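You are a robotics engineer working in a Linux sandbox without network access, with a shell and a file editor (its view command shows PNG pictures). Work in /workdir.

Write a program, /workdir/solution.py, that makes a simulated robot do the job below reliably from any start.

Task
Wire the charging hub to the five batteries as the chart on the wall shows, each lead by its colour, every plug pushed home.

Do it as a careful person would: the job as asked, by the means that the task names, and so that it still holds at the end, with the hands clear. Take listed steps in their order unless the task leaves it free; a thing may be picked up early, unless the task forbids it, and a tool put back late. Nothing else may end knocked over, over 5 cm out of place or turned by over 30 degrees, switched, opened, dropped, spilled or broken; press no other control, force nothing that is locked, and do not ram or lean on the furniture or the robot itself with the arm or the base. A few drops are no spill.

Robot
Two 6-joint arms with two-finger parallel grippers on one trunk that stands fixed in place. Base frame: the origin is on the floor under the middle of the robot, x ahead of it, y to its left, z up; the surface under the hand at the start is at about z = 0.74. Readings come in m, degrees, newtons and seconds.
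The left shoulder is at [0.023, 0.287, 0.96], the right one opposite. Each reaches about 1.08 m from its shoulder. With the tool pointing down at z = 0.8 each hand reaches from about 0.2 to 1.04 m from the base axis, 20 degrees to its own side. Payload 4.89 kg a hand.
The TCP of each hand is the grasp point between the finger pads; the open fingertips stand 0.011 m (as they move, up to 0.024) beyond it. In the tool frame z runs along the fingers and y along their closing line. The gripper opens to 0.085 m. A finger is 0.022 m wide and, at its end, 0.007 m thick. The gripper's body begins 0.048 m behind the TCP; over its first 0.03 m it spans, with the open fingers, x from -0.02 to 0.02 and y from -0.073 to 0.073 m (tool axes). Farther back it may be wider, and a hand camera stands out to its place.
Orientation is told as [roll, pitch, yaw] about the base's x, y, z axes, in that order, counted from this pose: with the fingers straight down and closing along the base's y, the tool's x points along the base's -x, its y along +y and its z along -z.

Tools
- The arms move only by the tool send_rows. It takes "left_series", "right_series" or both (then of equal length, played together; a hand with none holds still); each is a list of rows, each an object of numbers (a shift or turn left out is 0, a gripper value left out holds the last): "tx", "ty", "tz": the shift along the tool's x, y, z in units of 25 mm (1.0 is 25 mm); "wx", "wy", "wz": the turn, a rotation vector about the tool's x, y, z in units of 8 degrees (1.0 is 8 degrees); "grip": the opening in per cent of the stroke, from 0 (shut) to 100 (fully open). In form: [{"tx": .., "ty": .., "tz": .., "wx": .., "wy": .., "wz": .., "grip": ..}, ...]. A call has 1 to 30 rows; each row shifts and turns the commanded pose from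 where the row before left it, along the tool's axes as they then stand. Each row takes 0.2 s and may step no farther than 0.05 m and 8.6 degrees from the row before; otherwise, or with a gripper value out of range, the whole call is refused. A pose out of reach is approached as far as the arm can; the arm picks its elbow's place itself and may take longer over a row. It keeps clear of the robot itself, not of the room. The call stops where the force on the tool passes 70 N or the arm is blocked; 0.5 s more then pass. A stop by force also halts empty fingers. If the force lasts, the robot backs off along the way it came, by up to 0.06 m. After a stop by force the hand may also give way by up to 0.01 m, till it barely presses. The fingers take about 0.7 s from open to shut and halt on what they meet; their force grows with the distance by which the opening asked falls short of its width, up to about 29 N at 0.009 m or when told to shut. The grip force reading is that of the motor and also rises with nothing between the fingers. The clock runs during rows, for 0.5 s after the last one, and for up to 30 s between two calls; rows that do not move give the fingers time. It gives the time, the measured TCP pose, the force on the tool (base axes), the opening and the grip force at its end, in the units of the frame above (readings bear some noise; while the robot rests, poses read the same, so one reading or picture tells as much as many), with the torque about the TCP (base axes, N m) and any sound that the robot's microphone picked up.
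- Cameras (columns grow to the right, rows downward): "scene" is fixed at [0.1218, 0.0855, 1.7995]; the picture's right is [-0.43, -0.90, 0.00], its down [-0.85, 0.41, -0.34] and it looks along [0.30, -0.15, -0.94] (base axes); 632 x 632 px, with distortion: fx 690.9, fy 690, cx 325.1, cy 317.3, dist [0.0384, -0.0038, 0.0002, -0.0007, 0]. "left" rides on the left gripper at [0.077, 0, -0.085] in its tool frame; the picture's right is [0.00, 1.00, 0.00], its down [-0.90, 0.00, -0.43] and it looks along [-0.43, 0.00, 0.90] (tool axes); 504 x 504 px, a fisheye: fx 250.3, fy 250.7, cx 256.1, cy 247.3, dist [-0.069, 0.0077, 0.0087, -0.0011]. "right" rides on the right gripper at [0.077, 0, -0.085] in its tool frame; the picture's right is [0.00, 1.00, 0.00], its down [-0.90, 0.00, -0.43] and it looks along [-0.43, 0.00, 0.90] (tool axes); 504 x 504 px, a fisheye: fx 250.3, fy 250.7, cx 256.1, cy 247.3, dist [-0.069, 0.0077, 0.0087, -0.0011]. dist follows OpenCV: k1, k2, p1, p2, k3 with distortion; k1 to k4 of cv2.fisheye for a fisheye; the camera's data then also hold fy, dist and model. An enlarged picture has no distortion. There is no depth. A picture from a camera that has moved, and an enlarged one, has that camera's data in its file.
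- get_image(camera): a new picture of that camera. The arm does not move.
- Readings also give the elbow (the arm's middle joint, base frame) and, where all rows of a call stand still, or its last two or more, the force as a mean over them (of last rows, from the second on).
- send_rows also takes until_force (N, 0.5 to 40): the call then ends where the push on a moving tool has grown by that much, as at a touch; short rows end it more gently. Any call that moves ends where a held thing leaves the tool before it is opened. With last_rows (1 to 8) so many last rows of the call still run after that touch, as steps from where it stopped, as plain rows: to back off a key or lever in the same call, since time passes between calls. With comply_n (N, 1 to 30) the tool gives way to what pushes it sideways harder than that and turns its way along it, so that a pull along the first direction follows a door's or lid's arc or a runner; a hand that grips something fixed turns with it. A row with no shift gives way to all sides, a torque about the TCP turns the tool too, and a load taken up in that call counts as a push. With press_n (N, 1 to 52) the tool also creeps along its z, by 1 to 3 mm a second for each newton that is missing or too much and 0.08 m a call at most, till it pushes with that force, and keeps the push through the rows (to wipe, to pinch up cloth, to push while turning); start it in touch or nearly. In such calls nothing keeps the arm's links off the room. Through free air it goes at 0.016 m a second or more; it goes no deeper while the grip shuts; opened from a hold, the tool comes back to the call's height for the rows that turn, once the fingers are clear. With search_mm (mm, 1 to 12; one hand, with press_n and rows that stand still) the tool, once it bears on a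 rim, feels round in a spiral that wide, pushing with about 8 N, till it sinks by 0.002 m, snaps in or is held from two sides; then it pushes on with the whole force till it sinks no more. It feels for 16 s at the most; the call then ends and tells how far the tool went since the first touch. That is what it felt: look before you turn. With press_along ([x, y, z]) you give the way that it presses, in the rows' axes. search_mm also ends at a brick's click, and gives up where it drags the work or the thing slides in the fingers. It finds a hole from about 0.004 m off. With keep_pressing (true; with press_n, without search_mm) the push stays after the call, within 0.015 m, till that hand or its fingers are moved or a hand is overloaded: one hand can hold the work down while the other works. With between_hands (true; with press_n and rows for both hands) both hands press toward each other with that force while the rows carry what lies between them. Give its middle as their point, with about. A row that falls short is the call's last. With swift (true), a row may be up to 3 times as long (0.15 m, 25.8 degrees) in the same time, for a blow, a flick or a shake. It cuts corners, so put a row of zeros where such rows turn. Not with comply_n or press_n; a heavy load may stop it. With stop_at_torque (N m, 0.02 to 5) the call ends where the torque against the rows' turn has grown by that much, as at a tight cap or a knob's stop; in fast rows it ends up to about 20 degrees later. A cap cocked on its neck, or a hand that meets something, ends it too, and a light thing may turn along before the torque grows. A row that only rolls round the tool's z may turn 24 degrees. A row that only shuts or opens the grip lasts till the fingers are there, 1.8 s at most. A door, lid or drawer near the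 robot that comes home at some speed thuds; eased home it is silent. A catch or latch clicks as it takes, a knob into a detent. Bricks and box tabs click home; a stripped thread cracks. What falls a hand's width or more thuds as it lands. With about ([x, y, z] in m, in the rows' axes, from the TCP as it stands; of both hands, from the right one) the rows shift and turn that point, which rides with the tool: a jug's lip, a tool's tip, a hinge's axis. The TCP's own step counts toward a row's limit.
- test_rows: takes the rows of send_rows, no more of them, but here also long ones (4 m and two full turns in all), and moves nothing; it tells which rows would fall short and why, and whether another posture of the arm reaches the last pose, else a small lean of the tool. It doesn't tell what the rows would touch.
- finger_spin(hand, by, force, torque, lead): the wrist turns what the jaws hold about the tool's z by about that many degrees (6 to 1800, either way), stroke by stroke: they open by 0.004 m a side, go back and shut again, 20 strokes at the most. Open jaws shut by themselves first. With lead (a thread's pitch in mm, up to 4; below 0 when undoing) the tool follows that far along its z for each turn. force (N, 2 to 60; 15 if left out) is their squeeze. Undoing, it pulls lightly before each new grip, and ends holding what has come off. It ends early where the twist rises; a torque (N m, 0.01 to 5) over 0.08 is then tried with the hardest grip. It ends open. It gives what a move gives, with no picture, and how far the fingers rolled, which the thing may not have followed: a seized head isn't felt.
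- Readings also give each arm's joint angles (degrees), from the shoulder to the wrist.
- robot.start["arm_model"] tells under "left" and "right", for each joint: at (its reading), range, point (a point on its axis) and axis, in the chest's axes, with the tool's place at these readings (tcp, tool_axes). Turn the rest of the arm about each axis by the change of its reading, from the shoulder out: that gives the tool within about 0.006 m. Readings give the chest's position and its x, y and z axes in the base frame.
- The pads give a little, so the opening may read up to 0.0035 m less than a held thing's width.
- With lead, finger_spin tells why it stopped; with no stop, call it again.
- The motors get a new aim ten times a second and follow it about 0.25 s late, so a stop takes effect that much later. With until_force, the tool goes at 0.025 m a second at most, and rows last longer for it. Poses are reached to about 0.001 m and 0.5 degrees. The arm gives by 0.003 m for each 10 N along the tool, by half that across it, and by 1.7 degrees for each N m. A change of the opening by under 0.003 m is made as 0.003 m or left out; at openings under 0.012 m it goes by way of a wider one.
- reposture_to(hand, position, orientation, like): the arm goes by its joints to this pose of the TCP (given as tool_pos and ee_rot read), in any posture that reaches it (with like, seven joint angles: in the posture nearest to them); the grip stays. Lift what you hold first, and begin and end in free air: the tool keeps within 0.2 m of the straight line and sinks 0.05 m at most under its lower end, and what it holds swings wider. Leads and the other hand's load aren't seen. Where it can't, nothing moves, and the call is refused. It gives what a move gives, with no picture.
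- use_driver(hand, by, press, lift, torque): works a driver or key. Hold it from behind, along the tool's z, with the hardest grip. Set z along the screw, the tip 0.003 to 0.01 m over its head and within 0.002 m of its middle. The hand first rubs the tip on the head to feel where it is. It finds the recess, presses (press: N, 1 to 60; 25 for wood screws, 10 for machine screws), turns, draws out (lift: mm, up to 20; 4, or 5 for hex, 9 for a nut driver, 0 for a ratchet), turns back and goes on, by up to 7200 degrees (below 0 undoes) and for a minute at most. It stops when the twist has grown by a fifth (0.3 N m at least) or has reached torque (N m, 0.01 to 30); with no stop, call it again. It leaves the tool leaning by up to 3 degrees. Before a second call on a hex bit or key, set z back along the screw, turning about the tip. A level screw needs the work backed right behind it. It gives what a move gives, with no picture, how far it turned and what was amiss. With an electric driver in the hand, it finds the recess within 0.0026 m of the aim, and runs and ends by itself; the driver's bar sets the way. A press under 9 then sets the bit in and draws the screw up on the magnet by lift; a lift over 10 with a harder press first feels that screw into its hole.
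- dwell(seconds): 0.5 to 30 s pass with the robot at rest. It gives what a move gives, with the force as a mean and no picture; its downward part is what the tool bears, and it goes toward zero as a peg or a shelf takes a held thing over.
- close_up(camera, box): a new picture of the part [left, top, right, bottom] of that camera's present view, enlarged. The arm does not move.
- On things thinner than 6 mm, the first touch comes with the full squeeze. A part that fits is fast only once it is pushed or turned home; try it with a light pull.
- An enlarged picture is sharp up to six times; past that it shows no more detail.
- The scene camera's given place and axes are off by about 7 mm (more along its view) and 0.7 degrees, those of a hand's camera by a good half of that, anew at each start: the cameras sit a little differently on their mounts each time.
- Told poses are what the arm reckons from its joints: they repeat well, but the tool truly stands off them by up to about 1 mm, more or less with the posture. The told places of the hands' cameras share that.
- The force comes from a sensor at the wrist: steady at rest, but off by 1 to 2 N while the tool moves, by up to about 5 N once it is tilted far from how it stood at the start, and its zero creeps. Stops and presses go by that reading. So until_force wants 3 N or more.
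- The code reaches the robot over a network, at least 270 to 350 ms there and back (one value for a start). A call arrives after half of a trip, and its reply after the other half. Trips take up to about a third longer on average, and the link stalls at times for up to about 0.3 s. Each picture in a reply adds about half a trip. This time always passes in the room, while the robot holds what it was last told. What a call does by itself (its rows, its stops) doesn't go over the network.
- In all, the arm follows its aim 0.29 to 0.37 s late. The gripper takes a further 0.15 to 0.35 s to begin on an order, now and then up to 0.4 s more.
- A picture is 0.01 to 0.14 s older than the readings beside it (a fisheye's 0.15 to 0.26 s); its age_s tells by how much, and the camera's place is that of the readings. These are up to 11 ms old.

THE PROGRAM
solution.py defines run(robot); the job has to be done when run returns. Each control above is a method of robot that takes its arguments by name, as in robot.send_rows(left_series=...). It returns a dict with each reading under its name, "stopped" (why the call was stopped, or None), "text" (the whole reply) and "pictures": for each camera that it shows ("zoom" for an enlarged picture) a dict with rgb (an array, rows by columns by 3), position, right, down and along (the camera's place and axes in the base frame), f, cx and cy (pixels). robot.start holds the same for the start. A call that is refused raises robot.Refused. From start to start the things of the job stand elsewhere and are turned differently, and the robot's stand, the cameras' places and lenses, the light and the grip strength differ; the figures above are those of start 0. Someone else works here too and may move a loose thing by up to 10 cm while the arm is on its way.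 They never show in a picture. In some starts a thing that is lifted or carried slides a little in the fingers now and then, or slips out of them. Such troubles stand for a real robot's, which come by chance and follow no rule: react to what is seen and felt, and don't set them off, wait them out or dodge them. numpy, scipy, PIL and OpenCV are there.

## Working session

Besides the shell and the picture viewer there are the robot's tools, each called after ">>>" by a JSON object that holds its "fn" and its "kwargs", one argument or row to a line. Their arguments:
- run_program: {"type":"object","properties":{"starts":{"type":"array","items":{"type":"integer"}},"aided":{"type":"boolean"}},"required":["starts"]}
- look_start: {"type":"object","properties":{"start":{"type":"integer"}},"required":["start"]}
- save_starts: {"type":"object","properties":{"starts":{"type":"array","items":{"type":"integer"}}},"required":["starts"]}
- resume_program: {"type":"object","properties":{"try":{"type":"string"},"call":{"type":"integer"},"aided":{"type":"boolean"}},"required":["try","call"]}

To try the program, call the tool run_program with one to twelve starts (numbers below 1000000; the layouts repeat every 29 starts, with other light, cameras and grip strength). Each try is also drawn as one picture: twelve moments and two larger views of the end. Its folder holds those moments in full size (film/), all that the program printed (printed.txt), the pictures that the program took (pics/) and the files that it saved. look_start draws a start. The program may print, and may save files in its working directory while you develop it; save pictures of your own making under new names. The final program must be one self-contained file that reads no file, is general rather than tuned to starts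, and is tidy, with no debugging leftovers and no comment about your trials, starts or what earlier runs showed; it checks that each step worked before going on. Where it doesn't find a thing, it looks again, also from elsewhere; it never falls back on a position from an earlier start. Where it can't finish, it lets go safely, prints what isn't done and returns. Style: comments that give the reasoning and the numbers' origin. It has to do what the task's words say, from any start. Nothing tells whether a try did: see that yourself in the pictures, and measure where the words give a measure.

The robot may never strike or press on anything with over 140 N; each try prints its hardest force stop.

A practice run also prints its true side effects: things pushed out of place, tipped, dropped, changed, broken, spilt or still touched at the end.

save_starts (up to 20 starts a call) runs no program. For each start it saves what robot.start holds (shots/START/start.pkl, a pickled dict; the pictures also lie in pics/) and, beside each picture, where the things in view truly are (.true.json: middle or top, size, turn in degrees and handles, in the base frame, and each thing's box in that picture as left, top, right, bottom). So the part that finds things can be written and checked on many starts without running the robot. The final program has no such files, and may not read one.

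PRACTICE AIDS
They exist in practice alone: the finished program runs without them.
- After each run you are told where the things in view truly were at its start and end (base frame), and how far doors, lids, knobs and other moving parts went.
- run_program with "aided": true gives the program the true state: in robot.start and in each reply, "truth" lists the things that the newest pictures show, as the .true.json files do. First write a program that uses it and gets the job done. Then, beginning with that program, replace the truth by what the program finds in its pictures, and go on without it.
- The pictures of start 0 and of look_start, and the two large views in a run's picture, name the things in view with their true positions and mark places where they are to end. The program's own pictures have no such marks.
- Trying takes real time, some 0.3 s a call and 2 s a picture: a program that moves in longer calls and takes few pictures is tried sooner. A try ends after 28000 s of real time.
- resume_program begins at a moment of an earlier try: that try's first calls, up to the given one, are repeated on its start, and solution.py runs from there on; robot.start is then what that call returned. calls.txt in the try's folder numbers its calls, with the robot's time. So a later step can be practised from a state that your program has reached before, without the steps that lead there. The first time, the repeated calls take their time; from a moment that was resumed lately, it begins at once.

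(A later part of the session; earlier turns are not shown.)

```bash
cd /workdir; sed -n 1,420p dev/src/p4_job.py
```

```text
# --- The job -----------------------------------------------------------------
# A way to take hold of something: with which arm, where, and how far open.
Hold = namedtuple("Hold", "arm pose opening")


def standing_on(level, point, angles, opening):
    """The pose whose z runs through the point, with a fingertip on the level."""
    pose = Pose(point, angles)
    corners = pose.point([(i * PAD_HALF_WIDTH, j * (opening / 2 + PAD_THICKNESS), FINGERTIP)
                          for i in (-1, 1) for j in (-1, 1)])
    return pose.shifted((level - corners[:, 2].min()) / pose.axes[2, 2] * pose.axes[:, 2])


def holding(held, front, heading, roll=0.0):
    """The pose that lays a held plug (given at ORIGIN) level, its front at a place."""
    turn = turned(heading, roll) @ held.axes.T
    return Pose(front - turn @ held.front, angles_of(turn))


def gripped(plug, arm):
    """The plug, given at ORIGIN, once the fingers have shut on it.

    The pads centre it and turn it square to them.  But its edges stick on them,
    so they roll it only part of the way, and not at all if they stay too far apart.
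    """
    yaw, tilt, _ = arm.pose.angles
    stuck = plug.on_its_side or arm.opening > plug.kind.width + 0.0015
    axes = turned(yaw, 0, plug.pitch) @ turned(0, plug.roll if stuck else (plug.roll + tilt) / 2)
    held = replace(plug, front=plug.middle + BODY_LENGTH / 2 * axes[:, 0], axes=axes)
    held = held.carried(arm.pose, ORIGIN)
    return replace(held, front=held.front * (1, 0, 1))


def middle_of(plugs):
    return np.mean([plug.middle for plug in plugs], axis=0)


def covering(course, places):
    """From 0 to 1, how surely a lead on that course is in the fingers' way at each place."""
    gaps = np.linalg.norm(course[:, :2] - places[..., None, :2], axis=-1).min(-1)
    return np.interp(gaps, (0.02, 0.05), (1, 0))


def other_end(key):
    return key[0], SMALL if key[1] is WIDE else WIDE


class Job:
    def __init__(self, robot):
        self.robot = robot
        self.arms = {kind: Arm(robot, kind.hand) for kind in KINDS}
        self.bench = BENCH_GUESS
        self.ports = {}             # kind: its five ports
        self.middle = None          # half way between the two middle ports
        self.chart = {}             # (colour, kind): port number
        self.plugged = set()        # the (colour, kind) that sit in their ports
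        self.short = {}             # those of them that were seen not to be home, as Plug
        self.tries = Counter()      # steps spent on each plug
        self.moves = Counter()      # those of them that were to free it
        self.misses = Counter()     # failures to grip it since it was last moved
        self.top = None             # the latest TopView of the bench

    # Getting to know the place

    def find_ports(self):
        """Find both rows of ports and calibrate each hand's camera on its row."""
        # Sights are (distance, yaw, slant, tilt).  Turns about all three axes tell a
        # shifted camera from shifted ports, two distances tell it from a turned one.
        first_sights = [(0.22, 0, 47, 0), (0.22, 0, 38, 0), (0.22, 0, 30, 0)]
        sights = [(0.20, 35, 45, 0), (0.17, 0, 30, 0), (0.20, -35, 45, 0), (0.20, 0, 38, -22),
                  (0.27, 0, 42, 0), (0.20, 0, 38, 22), (0.18, 0, 42, 0), (0.19, -35, 33, 0),
                  (0.19, 35, 33, 0), (0.26, 0, 30, 0), (0.19, 0, 30, 22), (0.19, 0, 30, -22)]
        for x, y in ((None, None), (0.50, 0.15), (0.60, 0.25), (0.45, 0.30)):
            if x:
                move_together({arm: [arm.command.at_height(1.0), Pose((x, arm.side * y, 1.05))]
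                               for arm in self.arms.values()}, STROKE)
            rough = {kind: spot_station(arm.look(), kind)
                     for kind, arm in self.arms.items() if kind not in self.ports}
            middles = {kind: find_port_row(views[0], kind, rough[kind])
                       for kind, views in self.view_rows(rough, first_sights, 1).items()}
            for kind, views in self.view_rows(middles, sights, 6).items():
                result = adjust_ports(views, kind, middles[kind])
                if result:
                    self.ports[kind], self.arms[kind].mount_error = result
            if len(self.ports) == len(KINDS):
                self.middle = np.mean([ports[2] for ports in self.ports.values()], axis=0)
                self.bench = self.middle[2] - PORT_HEIGHT
                return
        raise GiveUp("the ports of hub and batteries were not found")

    def view_rows(self, middles, sights, count):
        """Pictures of each row from the first few sights that its arm has room for.

        A single one is a first search and shows all, several are enlarged.
        """
        poses, views = {}, {}
        for kind, middle in middles.items():
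            candidates = [] if middle is None else [looking_at(middle, *sight) for sight in sights]
            poses[kind] = [pose for pose in candidates if self.arms[kind].has_room(pose)][:count]
        for number in range(max(map(len, poses.values()), default=0)):
            arms = {kind: self.arms[kind] for kind in poses if number < len(poses[kind])}
            move_together({arm: [poses[kind][number]] for kind, arm in arms.items()}, STROKE)
            for kind, arm in arms.items():
                view = arm.look() if count == 1 else arm.zoom(middles[kind], 2 * kind.pitch + 0.01)
                views.setdefault(kind, []).append(view)
        return views

    def learn_colours(self):
        """Take the bench's colour as each camera sees it."""
        self.withdraw()
        for kind, arm in self.arms.items():
            patch = self.ports[kind][2] - 0.12 * X - PORT_HEIGHT * Z
            tint = chroma(arm.look().rectify(patch, -Y, -X, (0.4, 0.2), 0.004))
            arm.bench_chroma = np.median(tint.real) + 1j * np.median(tint.imag)

    def find_chart(self):
        """Read the chart, which hangs on the wall behind the ports."""
        arm = self.arm_at(self.middle)
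        for aside, up, distance in ((0, 0.2, 0.38), (0, 0.25, 0.46),
                                    (-0.1, 0.2, 0.38), (0.1, 0.2, 0.38)):
            centre = self.middle + (WALL_DISTANCE, aside, up)
            pose = looking_at(centre, distance, 0, 45)
            self.make_room(arm, pose)
            arm.move(pose, opening=STROKE)
            self.chart = read_chart(arm.zoom(centre, 0.24), centre)
            if self.chart:
                return
        raise GiveUp("the chart could not be read")

    def arm_at(self, point):
        return self.arms[WIDE if point[1] > 0 else SMALL]

    def seated(self, key):
        """A plug as it sits when it is home."""
        row = self.ports[key[1]]
        return Plug(*key, row[self.chart[key]], turned(heading_of(row[0] - row[-1]) - 90))

    def anchor(self, key):
        """Where a plug's cord is fixed, if its other end is plugged in or in the other hand."""
        other = other_end(key)
        if other in self.plugged:
            return self.seated(other).tail
        both_hold = all(arm.holds(BODY_THICKNESS) for arm in self.arms.values())
        return self.arms[other[1]].pose.position if both_hold else None

    def course(self, colour):
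        """Points along a lead as it will lie once it is wired.

        From the two plugs its springy cord runs in about half an ellipse, whose
        arc is 2 (a^1.5 + b^1.5)^(2/3); 15 mm go into the drop to the bench.
        """
        ends = [self.seated((colour, kind)) for kind in KINDS]
        half = (ends[0].tail - ends[1].tail) / 2
        depth = (((CORD_LENGTH - 0.015) / 2) ** 1.5 - np.linalg.norm(half) ** 1.5) ** (2 / 3)
        phase = np.linspace(0, np.pi, 60)[:, None]
        arc = ends[1].tail + half * (1 + np.cos(phase)) - depth * np.sin(phase) * X
        return np.vstack([arc, *(end.middle for end in ends)])

    # Looking at the leads

    def survey(self, **lookout):
        """The plugs that lie loose on the bench; also notes which sit in their ports."""
        self.withdraw(**lookout)
        level = self.bench + 0.006      # between the tops of cords and of plugs
        x, y, _ = self.middle
        self.top = TopView([arm.look() for arm in self.arms.values()], (x - 0.11, y, level),
                           (1.26, 0.4), 0.0015, bare=(x - BENCH_DEPTH + 0.008, x - 0.015))
        in_port = {}
        for key in self.chart:
            body = [self.top.shows_at(self.seated(key).ahead(-back)) for back in (0.008, 0.016, 0.024)]
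            shows = np.median(self.top.sample(self.top.strength[key[0]], body)) > 0.5
            if shows != (key in self.plugged):
                self.check_port(key)    # a tug on its cord may have pulled it out
            if key in self.plugged:
                in_port[key] = body[1]
        loose = []
        for colour in COLOURS:
            wanted = [kind for kind in KINDS if (colour, kind) not in self.plugged]
            plugs = [plug for plug in (self.top.plugs(colour) if wanted else [])
                     if all(np.linalg.norm(plug.middle - place) > 0.02
                            for key, place in in_port.items() if key[0] == colour)][:len(wanted)]
            if len(plugs) == len(wanted):
                plugs.sort(key=lambda plug: (plug.kind is SMALL, -plug.front[1]))
                plugs = [replace(plug, kind=kind) for plug, kind in zip(plugs, wanted)]
            loose += plugs
        return [plug for plug in loose if self.tries[plug.key] < MAX_TRIES]

    def hidden_plugs(self):
        """Stand-ins for plugs that don't show, placed where their cords are lost."""
        plugs = []
        for key in self.chart.keys() - self.plugged:
            if other_end(key) in self.plugged and self.tries[key] < MAX_TRIES:
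                for place in self.top.trace_cord(self.seated(other_end(key)))[-1:]:
                    axes = turned(place.heading + 180)
                    front = place.point + (BODY_LENGTH + SLEEVE_LENGTH) * axes[:, 0]
                    plugs.append(Plug(*key, front, axes))
        return plugs

    def loose_plugs(self):
        """The plugs still to be worked on; if none shows, look from higher up as well."""
        if len(self.plugged) == len(self.chart):
            return []
        return self.survey() or self.survey(back=0.02, out=0.02, height=0.32) or self.hidden_plugs()

    def examine(self, arm, plug):
        """The plug as an enlarged picture shows it, with that picture from above."""
        view = arm.zoom(plug.middle, 0.045)
        top = TopView([view], np.append(plug.middle[:2], self.bench + 0.006), (0.12, 0.12), 0.001)
        rough = min(top.plugs(plug.colour), default=None,
                    key=lambda seen: np.linalg.norm(seen.front - plug.front))
        kinds = [kind for kind in KINDS if (plug.colour, kind) not in self.plugged]
        return rough and fit_loose_plug(view, rough, kinds, self.bench), top

    def check_port(self, key):
        """The plug as it sits in its port, or None.

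        The guess is a plug that has stopped before its snap, 3 mm short; from
        there its reflection in the hub's face doesn't mislead the fit.
        """
        guess = self.seated(key).moved(-0.0035 * X)
        view = self.arms[key[1]].zoom(guess.middle, 0.035)
        plug, share = Outline(view, guess).fit(guess, IN_PORT)
        if share < 0.35:
            self.plugged.discard(key)
            return None
        self.plugged.add(key)
        return plug

    def inspect(self):
        """Look closely at all ports; true if every plug is there and home."""
        self.withdraw()
        move_together({arm: [looking_at(self.ports[kind][2], 0.2, 0, 28)]
                       for kind, arm in self.arms.items()}, STROKE)
        self.short = {plug.key: plug for plug in map(self.check_port, self.chart)
                      if plug and (self.seated(plug.key).front - plug.front)[0] > 0.0012}
        return len(self.plugged) == len(self.chart) and not self.short

    # Planning

    def clearance(self, pose, opening):
        """How far the hand stays from wall, hub, batteries and plugs in their ports."""
        # Boxes are: x from, x to, middle y, half length, height.
        boxes = [(self.middle[0] + WALL_DISTANCE, np.inf, 0.0, np.inf, np.inf)]
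        for kind, ports in self.ports.items():
            length, depth, height = kind.box
            x, y, _ = ports[2]
            boxes.append((x, x + depth, y, length / 2, height))
            if kind is SMALL:       # the batteries stand in a low tray
                boxes.append((x - 0.005, x + depth, y, length / 2 + 0.012, 0.012))
        for key in self.plugged:
            x, y, _ = self.seated(key).front
            boxes += [(x - BODY_LENGTH - 0.001, x, y, key[1].width / 2, PORT_HEIGHT + 0.0045),
                      (x - BODY_LENGTH - SLEEVE_LENGTH, x, y, 0.003, PORT_HEIGHT + 0.003)]
        x, y, z = (pose.point(gripper_points(opening)) - self.bench * Z).T
        return min(np.max([near - x, x - far, abs(y - middle) - half, z - top], axis=0).min()
                   for near, far, middle, half, top in boxes)

    def holds_at(self, arm, point, yaws, slants, opening, height=0.0):
        """The holds round a point, at these yaws and (tilt, lean), that have room."""
        for tilt, lean in slants:
            for yaw in yaws:
                # A leaning pad grips with its low corner, so that must come to the point.
                place = point + 0.0002 * lean * turned(yaw)[:, 0]
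                pose = standing_on(self.bench + height, place, (yaw, tilt, lean), opening)
                if arm.has_room(pose) and self.clearance(pose, opening) > 0.0025:
                    yield Hold(arm, pose, opening)

    def grips(self, plug, top=None):
        """The holds that are fit for plugging in, the best first.

        Tilting the hand clears hub and batteries, tilting or leaning it keeps
        the wrist off the shoulder.  But a tilt lifts one finger: past max_tilt,
        or with the other one standing on a cord, it squeezes the plug out.  Only
        the full tilt lifts that finger over a cord on its own side.
        """
        blocked, cord_at_left, cord_at_right = top.crowding(plug) if top else (False,) * 3
        if blocked or plug.on_its_side:
            return []
        slants, tilt = [(0, 0)], plug.kind.max_tilt
        if cord_at_left != cord_at_right:
            slants += [(tilt if cord_at_left else -tilt, 0)]
        elif not cord_at_left:
            slants += [(share * tilt, 0) for share in (0.55, -0.55, 1, -1)]
            slants += [(tilt, lean) for lean in (14, 27) for tilt in (0, 8, -8)]
        yaws, sign = [plug.heading], np.sign(plug.heading)
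        if abs(plug.heading) > 120:
            # The last joint ends near half a turn: go round the other way, or stay
            # 10 degrees short, which the play between the fingers allows.
            yaws += [plug.heading - sign * less for less in (360, 10, 350)]
        return list(self.holds_at(self.arms[plug.kind], plug.ahead(-GRIP_PLACE), yaws, slants,
                                  plug.kind.width + 2 * GRIP_PLAY))

    def pinches(self, plug, top=None):
        """Rough holds that will do to move a plug, those clear of other leads first.

        Askew and leaning far, the hand finds room nearly everywhere.  The
        fingertips stay 2 mm up, since they grow by that much as they shut.
        """
        top, holds = top or self.top, []
        foreign = top.foreign(plug.colour)
        obstacles = foreign + 10 * top.thick(foreign)       # fingers can't stand on a plug
        slants = [(0, lean) for lean in (0, 20, -20, 30, -30, -40, -50)]
        # More skew would catch it by two corners; 16 mm along, the pads still have 10 mm of it.
        for skew, along in ((0, 0), (0, -0.009), (0, 0.009), (25, 0), (-25, 0), (0, -0.016), (0, 0.016)):
            yaw, point = (plug.heading + skew + 180) % 360 - 180, plug.middle + along * plug.axes[:, 0]
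            opening = plug.kind.width + 2 * GRIP_PLAY + 0.0005 * abs(skew)
            clutter = top.cut_out(obstacles, top.shows_at(point), yaw,
                                  (2 * PAD_HALF_WIDTH, opening + 2 * PAD_THICKNESS)).mean()
            if clutter < 0.15 and abs(yaw) < 160:       # one cord covers about 0.1
                holds += [(round(25 * clutter), hold) for hold in self.holds_at(
                    self.arm_at(point), point, [yaw], slants, opening, 0.002)]
        return [hold for _, hold in sorted(holds, key=lambda item: item[0])]

    def presses(self, plug, top=None):
        """Holds with the fingertips on top of a plug that lies near the ports.

        Turned this way the hand is narrow enough to come within 20.5 mm of them.
        """
        distance = self.distance_to_face(plug.middle)
        if distance > NEAR_FACE or plug.on_its_side:
            return []
        points = [plug.middle + along * plug.axes[:, 0] + min(0.004, distance - 0.0205) * X
                  for along in (0.0, -0.008, 0.008)]
        return [hold for point in points for hold in self.holds_at(
            self.arm_at(point), point, [0], [(0, 0)], 0.006, BODY_THICKNESS)]

    def distance_to_face(self, point):
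        """From a point to the nearer of hub and batteries, if it lies before one."""
        return min([ports[2][0] - point[0] for kind, ports in self.ports.items()
                    if abs(point[1] - ports[2][1]) < kind.box[0] / 2 + 0.035], default=1.0)

    def harm(self, first, then):
        """How much harder it makes the work to wire one lead before another.

        Each is given as its loose plugs.  The weights only rank the reasons.
        """
        other, course = then[0].colour, self.course(first[0].colour)
        # A later lead has to come up round the earlier ones.  So those go first that lie
        # near the ports or have little slack, unless they make no headway.
        harm = (5 * max(0.0, middle_of(then)[0] - middle_of(first)[0])
                + 4 * max(0.0, np.ptp(self.course(other)[:, 1]) - np.ptp(course[:, 1]))
                + 0.2 * max(self.tries[plug.key] for plug in first))
        for plug in then:       # it may get buried, which is worst near the ports
            near = self.distance_to_face(plug.middle) < NEAR_FACE + 0.015
            harm += (8 if near else 4) * covering(course, plug.ahead(-GRIP_PLACE))
        for plug in first:      # the other lead may lie on top, or where the fingers must go
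            blocked, *cords = self.top.crowding(plug, other)
            harm += (np.interp(self.top.covers(plug).get(other, 1.0), (0.05, 0.15), (2, 0))
                     + 3 * blocked + 0.7 * any(cords))
        return harm

    def next_lead(self, loose):
        """The loose plugs of the lead that begins the least harmful order of leads."""
        leads = {plug.colour: [end for end in loose if end.colour == plug.colour] for plug in loose}
        harms = {(a, b): self.harm(leads[a], leads[b]) for a, b in permutations(leads, 2)}
        best = min(permutations(leads), key=lambda order: sum(map(harms.get, combinations(order, 2))))
        return leads[best[0]]

    def drawbacks(self, plug, places):
        """How bad each of these places on the bench would be for the plug."""
        foreign, pixel = self.top.foreign(plug.colour), self.top.resolution
        clutter = cv2.GaussianBlur(foreign, (0, 0), 0.014 / pixel)
        to_plugs = pixel * cv2.distanceTransform(
            (self.top.thick(foreign) == 0).astype(np.uint8), cv2.DIST_L2, 5)
        clutter += 8 * (0.04 - to_plugs).clip(0)        # leave room for the fingers
        arm = self.arms[plug.kind]
        upright, tilted = (np.array([arm.has_room(Pose(place + ahead * X)) for place in places])
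                           for ahead in (-0.015, 0.02))
        to_face = np.array([self.distance_to_face(place) for place in places])
        to_edge = places[:, 0] - self.middle[0] + BENCH_DEPTH
        to_come = {colour for colour, _ in self.chart.keys() - self.plugged} - {plug.colour}
        covers = sum(covering(self.course(colour), places) for colour in to_come)
        return (4 * self.top.sample(clutter, places) + 0.3 * covers
                + 0.1 * ~upright + 2 * ~(upright | tilted)
                + 30 * (NEAR_FACE + 0.02 - to_face).clip(0) + 30 * (0.05 - to_edge).clip(0))

    def free_places(self, plug):
        """Places on the bench where the plug would be easy to grip, the best first.

        A cord that is fixed at its other end twists as it loops, and so rolls
        the plug over; drawn nearly straight, it turns the plug back.
        """
        x, y = np.meshgrid(self.middle[0] - np.arange(0.085, 0.21, 0.015),
                           self.middle[1] + np.arange(-0.42, 0.42, 0.015))
        level = np.full(x.size, self.bench + BODY_THICKNESS / 2)
        places = np.column_stack([x.ravel(), y.ravel(), level])
        costs = self.drawbacks(plug, places) + np.linalg.norm(places - plug.middle, axis=1)
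        anchor = self.anchor(plug.key)
        if anchor is not None:
            span = np.linalg.norm(places - anchor, axis=1) / CORD_LENGTH
            costs += (3.0 if abs(plug.roll) > 12 else 0.7) * (0.86 - span).clip(0)
            costs[span > 0.92] = np.inf
        return places[np.argsort(costs)][:np.isfinite(costs).sum()]

    # Moving

    def raised(self, pose):
        return pose.at_height(max(pose.position[2], self.bench + TRAVEL_HEIGHT))

    def hover(self, pose):
        """Above a pose, where the fingers don't hide what lies at it from the camera."""
        yaw, _, lean = pose.angles
        return self.raised(pose.shifted(0.0018 * max(-lean, 0) * turned(yaw)[:, 0]))

    def withdraw(self, back=0.07, out=0.12, height=0.23):
        """Lift both hands clear, to where each sees its half of the bench."""
        paths = {}
        for kind, arm in self.arms.items():
            x, y, _ = self.ports[kind][2]
            lookout = Pose((x - back, y + arm.side * out, self.bench + height))
            if arm.command.gap(lookout) > 0.01:
                paths[arm] = [self.raised(arm.command), lookout]
        if paths:
            move_together(paths)

    def make_room(self, arm, pose):
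        """Send the other hand outward if this one is to come too near it."""
        other = next(other for other in self.arms.values() if other is not arm)
        lack = HANDS_APART - other.side * (other.command.position[1] - pose.position[1])
        if lack > 0.02:
```

```bash
cd /workdir; sed -n 420,860p dev/src/p4_job.py
```

```text
        if lack > 0.02:
            other.shift(lack * other.side * Y)

    def go_over(self, arm, pose, opening):
        """Take an empty hand to travel height over a pose, if it can go down there."""
        self.make_room(arm, pose)
        path = self.raised(arm.command), self.hover(pose)
        return arm.can_reach(*path, self.raised(pose), pose) and arm.move(*path, opening=opening)

    def approach(self, plug, find_holds):
        """Bring a hand over a plug: (hold, plug and bench as seen from there), or None.

        The hand goes down only on a plug that it has just seen from above, for
        the survey is coarse and someone may have moved the plug since.
        """
        arm, top = None, None
        for _ in range(4):
            for hold in find_holds(plug, top)[:10]:
                if hold.arm is arm and arm.command.gap(self.hover(hold.pose)) < 0.03:
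                    if arm.can_reach(self.raised(hold.pose), hold.pose):
                        if abs(arm.opening - hold.opening) > 0.002:
                            arm.open(hold.opening)
                        return hold, plug, top
                    continue
                if arm not in (None, hold.arm):
                    self.withdraw()
                if self.go_over(*hold):
                    arm = hold.arm
                    break
            else:
                return None
            plug, top = self.examine(arm, plug)
            if plug is None:
                return None
        return None

    def touch_down(self, arm, pose, beyond=0.004):
        """Go down to a pose by feel; gives how far above it the fingers met something."""
        down = pose.axes[:, 2]
        if not arm.move(self.raised(pose), pose.shifted(-0.03 * down), pose.shifted(-0.016 * down)):
            return np.inf
        arm.move(pose.shifted(beyond * down), step=0.0018, until_force=TOUCH)
        return arm.pose.position[2] - pose.position[2]

    @staticmethod
    def seize(arm, plug):
        """Shut the fingers on a plug, unless something else has got between them.

        They first go only to the plug's width, where a cord beside it is felt.
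        The full squeeze would crush that cord and shoot the plug out.
        """
        width = plug.width_between(arm.pose.angles[1])
        arm.open(width)
        if arm.opening < width + 0.001:
            arm.close()

    def let_go(self, arm, opening):
        """Open no wider than that, so as not to touch a neighbour, and leave upward."""
        arm.open(opening)
        clear = arm.command.shifted(-0.02 * arm.command.axes[:, 2])
        arm.move(clear, self.raised(clear))

    def way_up(self, arm, plug):
        """The path that lifts a gripped plug to travel height.

        Backing off slackens the cord and draws the blade from under other leads.
        """
        clear, way = arm.command.shifted(-0.02 * arm.command.axes[:, 2]), turned(plug.heading)[:, 0]
        for back in (0.05, 0.015):
            low, far = (clear.shifted(-distance * way) for distance in (0.015, back))
            if all(self.clearance(pose, arm.opening) > 0.002 and arm.has_room(pose) for pose in (low, far)):
                return low, self.raised(far)
        return clear, self.raised(clear)

    def carry(self, arm, held, goal):
        """Take a held plug over the top to a pose; true if the hand got there."""
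        self.make_room(arm, goal)
        start, over = self.raised(arm.command), self.raised(goal)
        if not arm.can_reach(start, over, goal):
            return False
        anchor = self.anchor(held.key)
        if anchor is None or np.linalg.norm(goal.position - anchor) < 0.7 * CORD_LENGTH:
            return arm.move(start, over, goal, goal)
        # Little slack is left: go the last 0.1 m by feel, in case the cord is caught.
        way = start.position - over.position
        near = over.shifted(min(0.1, np.linalg.norm(way)) * unit(way))
        return arm.move(start, near) and arm.move(over, goal, goal, until_force=12)

    # Handling loose plugs

    def take(self, plug):
        """Grip a plug where it lies, fit for plugging in; gives it as it was seen, or None."""
        found = self.approach(plug, self.grips)
        self.misses[plug.key] += 1 if found else 2      # without a hold a second try is no use
        if not found:
            return None
        (arm, pose, opening), plug, top = found
        height, upright = self.touch_down(arm, pose), not pose.angles[1:].any()
        if height < 0.002 and not (upright and any(top.crowding(plug))):
            self.seize(arm, plug)
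        if height < 0.0055 and upright and not arm.shut:
            # Upright fingers can pass over a cord and take the plug by its upper half.
            arm.move(pose.shifted(max(height, 2 * CORD_RADIUS + 0.0005) * Z), opening=opening)
            self.seize(arm, plug)
        if arm.holds(plug.kind.width):
            self.misses[plug.key] = 0
            return plug
        self.let_go(arm, opening)
        return None

    def pick_up(self, plugs):
        """Lift one or both ends of a lead: (arm, plug as held at ORIGIN, as it lay) for each.

        With an end in each hand, neither gets dragged or twisted over while the
        other is plugged in.  The hands carry them in step, to keep the cord slack.
        """
        taken = {}
        for plug in plugs:
            seen = self.take(plug)
            if not seen:
                for arm in taken:
                    self.let_go(arm, arm.opening + 2 * GRIP_PLAY)
                return []
            taken[self.arms[seen.kind]] = seen
        grips = [(arm, gripped(plug, arm), plug) for arm, plug in taken.items()]
        paths = {arm: self.way_up(arm, plug) for arm, plug in taken.items()}
        if len(grips) == 2:
            place = self.seated(plugs[0].key).tail
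            for arm, held, _ in grips:
                paths[arm] += self.raised(holding(held, place, 0.0)),
                place = place - arm.side * HANDS_APART * Y
        if not move_together(paths):
            # Go on with one plug at most, so that the hands can't pull against each other.
            grips.sort(key=lambda grip: not grip[0].holds(BODY_THICKNESS))
            for arm, held, _ in grips[1:]:
                self.let_go(arm, held.kind.width + 2 * GRIP_PLAY)
            del grips[1:]
        return grips

    def layings(self, arm, held, plug):
        """Poses that lay a held plug on a free place, pointing away from its other end."""
        anchor = self.anchor(plug.key)
        for place in self.free_places(plug):
            heading = plug.heading if anchor is None else heading_of(place - anchor)
            heading = np.clip(heading, -120, 120)       # well within the last joint's range
            front = place + BODY_LENGTH / 2 * turned(heading)[:, 0]
            poses = [holding(held, front, heading, held.roll + tilt) for tilt in (0, 12, -12)]
            yield from islice((pose for pose in poses if arm.has_room(pose)
                               and self.clearance(pose, 0.03) > 0.004), 1)

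    def put_down(self, arm, held, plug):
        """Lay a held plug on a free place, or else back where it lay."""
        back = holding(held, plug.front, plug.heading, held.roll)
        for pose in (*islice(self.layings(arm, held, plug), 8), back):
            if not arm.holds(2 * CORD_RADIUS) or self.carry(arm, held, pose.shifted(0.018 * Z)):
                break
        if arm.holds(2 * CORD_RADIUS):
            arm.move(arm.command.at_height(self.bench + FINGERTIP - 0.004),
                     step=0.0018, until_force=TOUCH)
        opening = max(arm.opening, held.kind.width) + 2 * GRIP_PLAY
        if held.on_its_side and arm.holds(BODY_THICKNESS):
            self.tip_over(arm, opening, side=(-1) ** self.moves[plug.key])
        self.let_go(arm, opening)

    def tip_over(self, arm, opening, side):
        """Lay a plug flat that stands on its side between the fingers.

        A fingertip sweeps across, just higher than a flat plug.  The cord's twist
        may turn the plug back, so a second try should go to the other side.
        """
        arm.open(opening)
        start = standing_on(self.bench + BODY_THICKNESS + 0.0012, arm.command.position,
                            arm.command.angles, opening)
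        end = start.shifted(side * 0.026 * turned(start.angles[0])[:, 1])
        if self.clearance(end, opening) > 0.002:
            arm.move(start, end, step=0.004)

    def move_aside(self, plug):
        """Pinch a plug anyhow and lay it on a free place."""
        found = self.approach(plug, self.pinches)
        if not found:
            return False
        (arm, pose, opening), plug, _ = found
        if self.touch_down(arm, pose, beyond=0.0) < 0.003:
            self.seize(arm, plug)
        if not arm.holds(BODY_THICKNESS):
            self.let_go(arm, opening)
            return False
        held = gripped(plug, arm)
        arm.move(*self.way_up(arm, plug))
        self.put_down(arm, held, plug)
        return True

    def drag_out(self, plug):
        """Draw a plug that lies too near the ports outward under the fingertips.

        They grip its top only a little better than the bench grips its underside.
        So they go slowly, and stop before they can have slipped to within 5 mm of
        its edge, where they would roll it over.
        """
        found = self.approach(plug, self.presses)
        if found:
            (arm, pose, _), plug, _ = found
            if -0.0025 < self.touch_down(arm, pose) < 0.006:
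                spare = (pose.position - plug.middle)[0] + PAD_HALF_WIDTH + plug.kind.width / 2 - 0.005
                arm.shift(-0.002 * Z)       # about 7 N
                arm.shift(-np.clip(2 * spare, 0.01, 0.029) * X, step=0.001, until_force=12)
            arm.move(self.raised(arm.command))
        return bool(found)

    def tows(self, plug):
        """Short pulls on a plug's cord that bring it to a better place, the best first.

        Each is a hold on the cord and where to take it.  The fingers cross no
        other lead, for the cord would hook it and might pull it from its port.
        """
        foreign, anchor = self.top.foreign(plug.colour), self.anchor(plug.key)
        tows, places = [], []
        for cord in self.top.trace_cord(plug)[1:60:2]:
            if not cord.shows or self.top.cut_out(foreign, cord.point, cord.heading, (0.028, 0.032)).any():
                continue
            arm = self.arm_at(cord.point)
            yaw = (cord.heading + 100) % 180 - 100      # a cord can be gripped either way round
            hold = next(self.holds_at(arm, cord.point, [yaw], [(0, 0), (6, 0), (-6, 0)], 0.014), None)
            for turn, length in product((0, 30, -30, 60, -60), (0.03, 0.06, 0.1)) if hold else []:
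                way = -length * turned(cord.heading + turn)[:, 0]
                end = standing_on(self.bench + 0.004, cord.point + way, (yaw + turn, 0, 0), hold.opening)
                # The cord draws straight, and then the plug trails behind the fingers.
                rest = cord.point + way - plug.middle
                pull = np.linalg.norm(rest) - cord.length - BODY_LENGTH / 2 - SLEEVE_LENGTH
                taut = anchor is not None and (
                    np.linalg.norm(cord.point + way - anchor) > 0.85 * (CORD_LENGTH - cord.length))
                crosses = self.top.cut_out(foreign, cord.point + way / 2, cord.heading + turn,
                                           (length, 0.012)).any()
                if (pull > 0.015 and not taut and not crosses and arm.has_room(end)
                        and self.clearance(end, hold.opening) > 0.005):
                    tows.append((hold, end, cord.length))
                    places.append(plug.middle + pull * unit(rest))
        after = self.drawbacks(plug, np.array(places)) if tows else []
        # Far from the fingers the plug follows less surely.
        ranked = sorted(zip(after, tows), key=lambda item: item[0] + 2 * item[1][2])
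        return [tow[:2] for _, tow in ranked]

    def tow(self, plug):
        """Pull a plug some way by its cord."""
        for (arm, pose, opening), end in self.tows(plug)[:8]:
            self.make_room(arm, end)
            path = pose.shifted(0.005 * Z), end
            if arm.can_reach(self.raised(pose), *path) and self.go_over(arm, pose, opening):
                if self.touch_down(arm, self.onto_cord(arm, pose, plug.colour)) < 0.002:
                    arm.close()
                    if arm.opening < 2 * CORD_RADIUS + 0.001 and arm.move(path[0]):
                        arm.move(end, until_force=6)        # in case the cord is caught
                self.let_go(arm, opening)
                return True
        return False

    def onto_cord(self, arm, pose, colour):
        """The pose, shifted sideways to where a look from above shows the cord."""
        point = np.append(pose.point(FINGERTIP * Z)[:2], self.bench + CORD_RADIUS)
        top = TopView([arm.zoom(point, 0.04)], point, (0.08, 0.08), 0.001)
        across = top.cut_out(top.strength[colour], point, pose.angles[0], (0.016, 0.04)).mean(1)
        score, (right, _) = best_match(cv2.blur(across[None], (3, 1)))
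        shifted = pose.shifted(-right * top.resolution * turned(pose.angles[0])[:, 1])
        return shifted if score > 0.3 and self.clearance(shifted, arm.opening) > 0.002 else pose

    # Plugging in

    def plug_in(self, arm, held):
        """Push a held plug home in its port and let go; false if it stays in the hand."""
        kind, seated = held.kind, self.seated(held.key)
        port, (ahead, left, _) = seated.front, seated.axes.T

        def pose_at(tip):
            return holding(held, tip - kind.blade * ahead, seated.heading)

        def tip_miss():
            return held.carried(ORIGIN, arm.pose).tip - port

        def fits():
            return (held and arm.holds(kind.width)
                    and self.clearance(pose_at(port + kind.blade * ahead), kind.width) > 0.0005)

        # From here the camera sees plug and port in one picture, so that its own
        # errors drop out.  A leaning hand must hold the plug lower for that.
        look_from = pose_at(port - 0.012 * ahead - 0.00015 * abs(held.pitch) * Z)
        if not (arm.holds(kind.width) and self.clearance(look_from, kind.width) > 0.002
                and self.carry(arm, held, look_from)):
            return False
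        held, view = self.measure_hold(arm, held, HELD)
        seen_port = find_port(view, kind, port, 0.004, margin=0.001)
        port = port if seen_port is None else (port + seen_port) / 2
        # A port takes a blade that is about 1 mm off, so these aims cover twice that.
        for number, (aside, up) in enumerate(((0, 0), (0, 0), (0, -1.4), (0, 1.4), (1, 0), (-1, 0))):
            if number:
                # Touching the face above the port tells the camera how far away the plug is.
                arm.move(pose_at(port - 0.006 * ahead + 0.005 * Z))
                arm.shift(0.014 * ahead, step=0.0012, until_force=TOUCH)
                held, _ = self.measure_hold(arm, held, SLID,
                                            lambda plug: (plug.tip - port) @ ahead / 0.0004)
                arm.shift(-0.005 * ahead)
            if not fits():
                return False
            aim = 0.001 * (aside * left + up * Z)
            arm.move(pose_at(port + aim - 0.006 * ahead))
            arm.shift(aim - 0.003 * ahead - tip_miss())     # the arm misses by up to 1 mm
            if self.push_home(arm, kind, ahead, lambda: tip_miss() @ ahead):
                self.let_go(arm, kind.width + 2 * GRIP_PLAY)
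                self.plugged.add(held.key)
                return True
        return False

    @staticmethod
    def measure_hold(arm, held, spread, contact=None):
        """How the plug sits in the fingers now, for it may have slid; and the picture."""
        guess = held.carried(ORIGIN, arm.pose)
        view = arm.zoom(guess.ahead(-0.012), 0.032)
        seen, share = Outline(view, guess).fit(guess, spread, contact)
        return seen.carried(arm.pose, ORIGIN) if share > 0.4 else None, view

    @staticmethod
    def push_home(arm, kind, ahead, depth):
        """Push the plug in; true if it is fast, else it is drawn out again.

        Only if a light push gets the blade into the port follows a firm one,
        just over the 30 N that a plug may need.  A plug that snaps is home; if
        none is heard, it must be deep enough and stand a light pull.
        """
        arm.shift((kind.blade + 0.006 - depth()) * ahead, step=0.0012, until_force=12)
        if depth() > 0.001 and not arm.heard_snap:
            arm.shift(0.018 * ahead, step=0.0012, until_force=31)
        snapped = arm.heard_snap
        arm.relax()
        if snapped:
            return True
        deep = depth() > kind.blade - 0.0015
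        pull = {"step": 0.0015, "until_force": 6} if deep else {}
        return not arm.shift(-(depth() + 0.006) * ahead, **pull) and deep and arm.holds(kind.width)

    def plug_in_again(self, plug):
        """Take a plug out that sits short in its port, and push it in anew."""
        self.tries[plug.key] += 1
        arm, opening = self.arms[plug.kind], plug.kind.width + 2 * GRIP_PLAY
        pose = standing_on(plug.middle[2] - BODY_THICKNESS / 2, plug.ahead(-GRIP_PLACE),
                           (plug.heading, 0, 0), opening)
        self.withdraw()
        if not self.go_over(arm, pose, opening):
            return
        if self.touch_down(arm, pose, beyond=0.0) < 0.003:
            self.seize(arm, plug)
        if not arm.holds(plug.kind.width):
            self.let_go(arm, opening)
            return
        held = gripped(plug, arm)
        arm.shift(-0.015 * plug.axes[:, 0], step=0.003)
        self.plugged.discard(plug.key)
        del self.short[plug.key]
        if not self.plug_in(arm, held):
            self.put_down(arm, held, plug.moved((-0.07, 0, BODY_THICKNESS / 2 - PORT_HEIGHT)))

    # The whole

    def free(self, plug):
        """Make a plug easier to take; false if there is no way."""
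        self.moves[plug.key] += 1
        ways = self.move_aside, self.drag_out, self.tow
        if not any(way(plug) for way in (ways if self.moves[plug.key] % 4 else ways[::-1])):
            return False
        self.misses[plug.key] = 0
        return True

    def work_on(self, loose):
        """One step: wire the next lead, or free a plug of it or one that it would bury."""
        plugs = self.next_lead(loose)
        course = self.course(plugs[0].colour)
        for plug in loose:
            buried = plug not in plugs and covering(course, plug.ahead(-GRIP_PLACE)) > 0.6
            if buried and self.moves[plug.key] < 3 and self.free(plug):
                return
        self.tries.update(plug.key for plug in plugs)
        if any(self.misses[plug.key] >= 2 and self.free(plug) for plug in plugs):
            return
        # The end that is less sure to be gripped comes first.  If it can't be freed,
        # plugging in the other may draw it out.
        plugs = [plug for plug in plugs if self.misses[plug.key] < 2] or plugs
        plugs.sort(key=lambda plug: (bool(self.grips(plug, self.top)), not any(self.top.crowding(plug))))
        if sum(self.arms[plug.kind].side * plug.middle[1] for plug in plugs) < HANDS_APART + 0.1:
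            del plugs[1:]
        failed = []
        for arm, held, plug in self.pick_up(plugs):
            if not self.plug_in(arm, held):
                arm.move(self.raised(arm.command))
                failed.append((arm, held, plug))
        for grip in failed:
            self.put_down(*grip)

    def wire(self):
        self.find_ports()
        self.learn_colours()
        self.find_chart()
        for _ in range(len(self.chart) * MAX_TRIES):
            loose = self.loose_plugs()
            if loose:
                self.work_on(loose)
                continue
            believed = set(self.plugged)
            if self.inspect():
                return
            short = [plug for key, plug in self.short.items() if self.tries[key] < MAX_TRIES]
            if short:
                self.plug_in_again(short[0])
            elif believed <= self.plugged:
                break
        raise GiveUp("some plugs could not be found, gripped or pushed home")

    def stand_clear(self):
        """End with open hands, well above everything."""
        for arm in self.arms.values():
            if arm.shut:
                self.let_go(arm, arm.opening + 2 * GRIP_PLAY)
        if self.middle is not None:
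            self.withdraw()


def run(robot):
    job = Job(robot)
    try:
        job.wire()
    except (GiveUp, robot.Refused) as reason:
        print(f"Stopped early: {reason}.")
        for colour, kind in ((colour, kind) for colour in COLOURS for kind in KINDS):
            if (colour, kind) not in job.plugged - job.short.keys():
                print(f"Not done: the {colour} lead's {kind.name} plug is not home in its port.")
    job.stand_clear()
```

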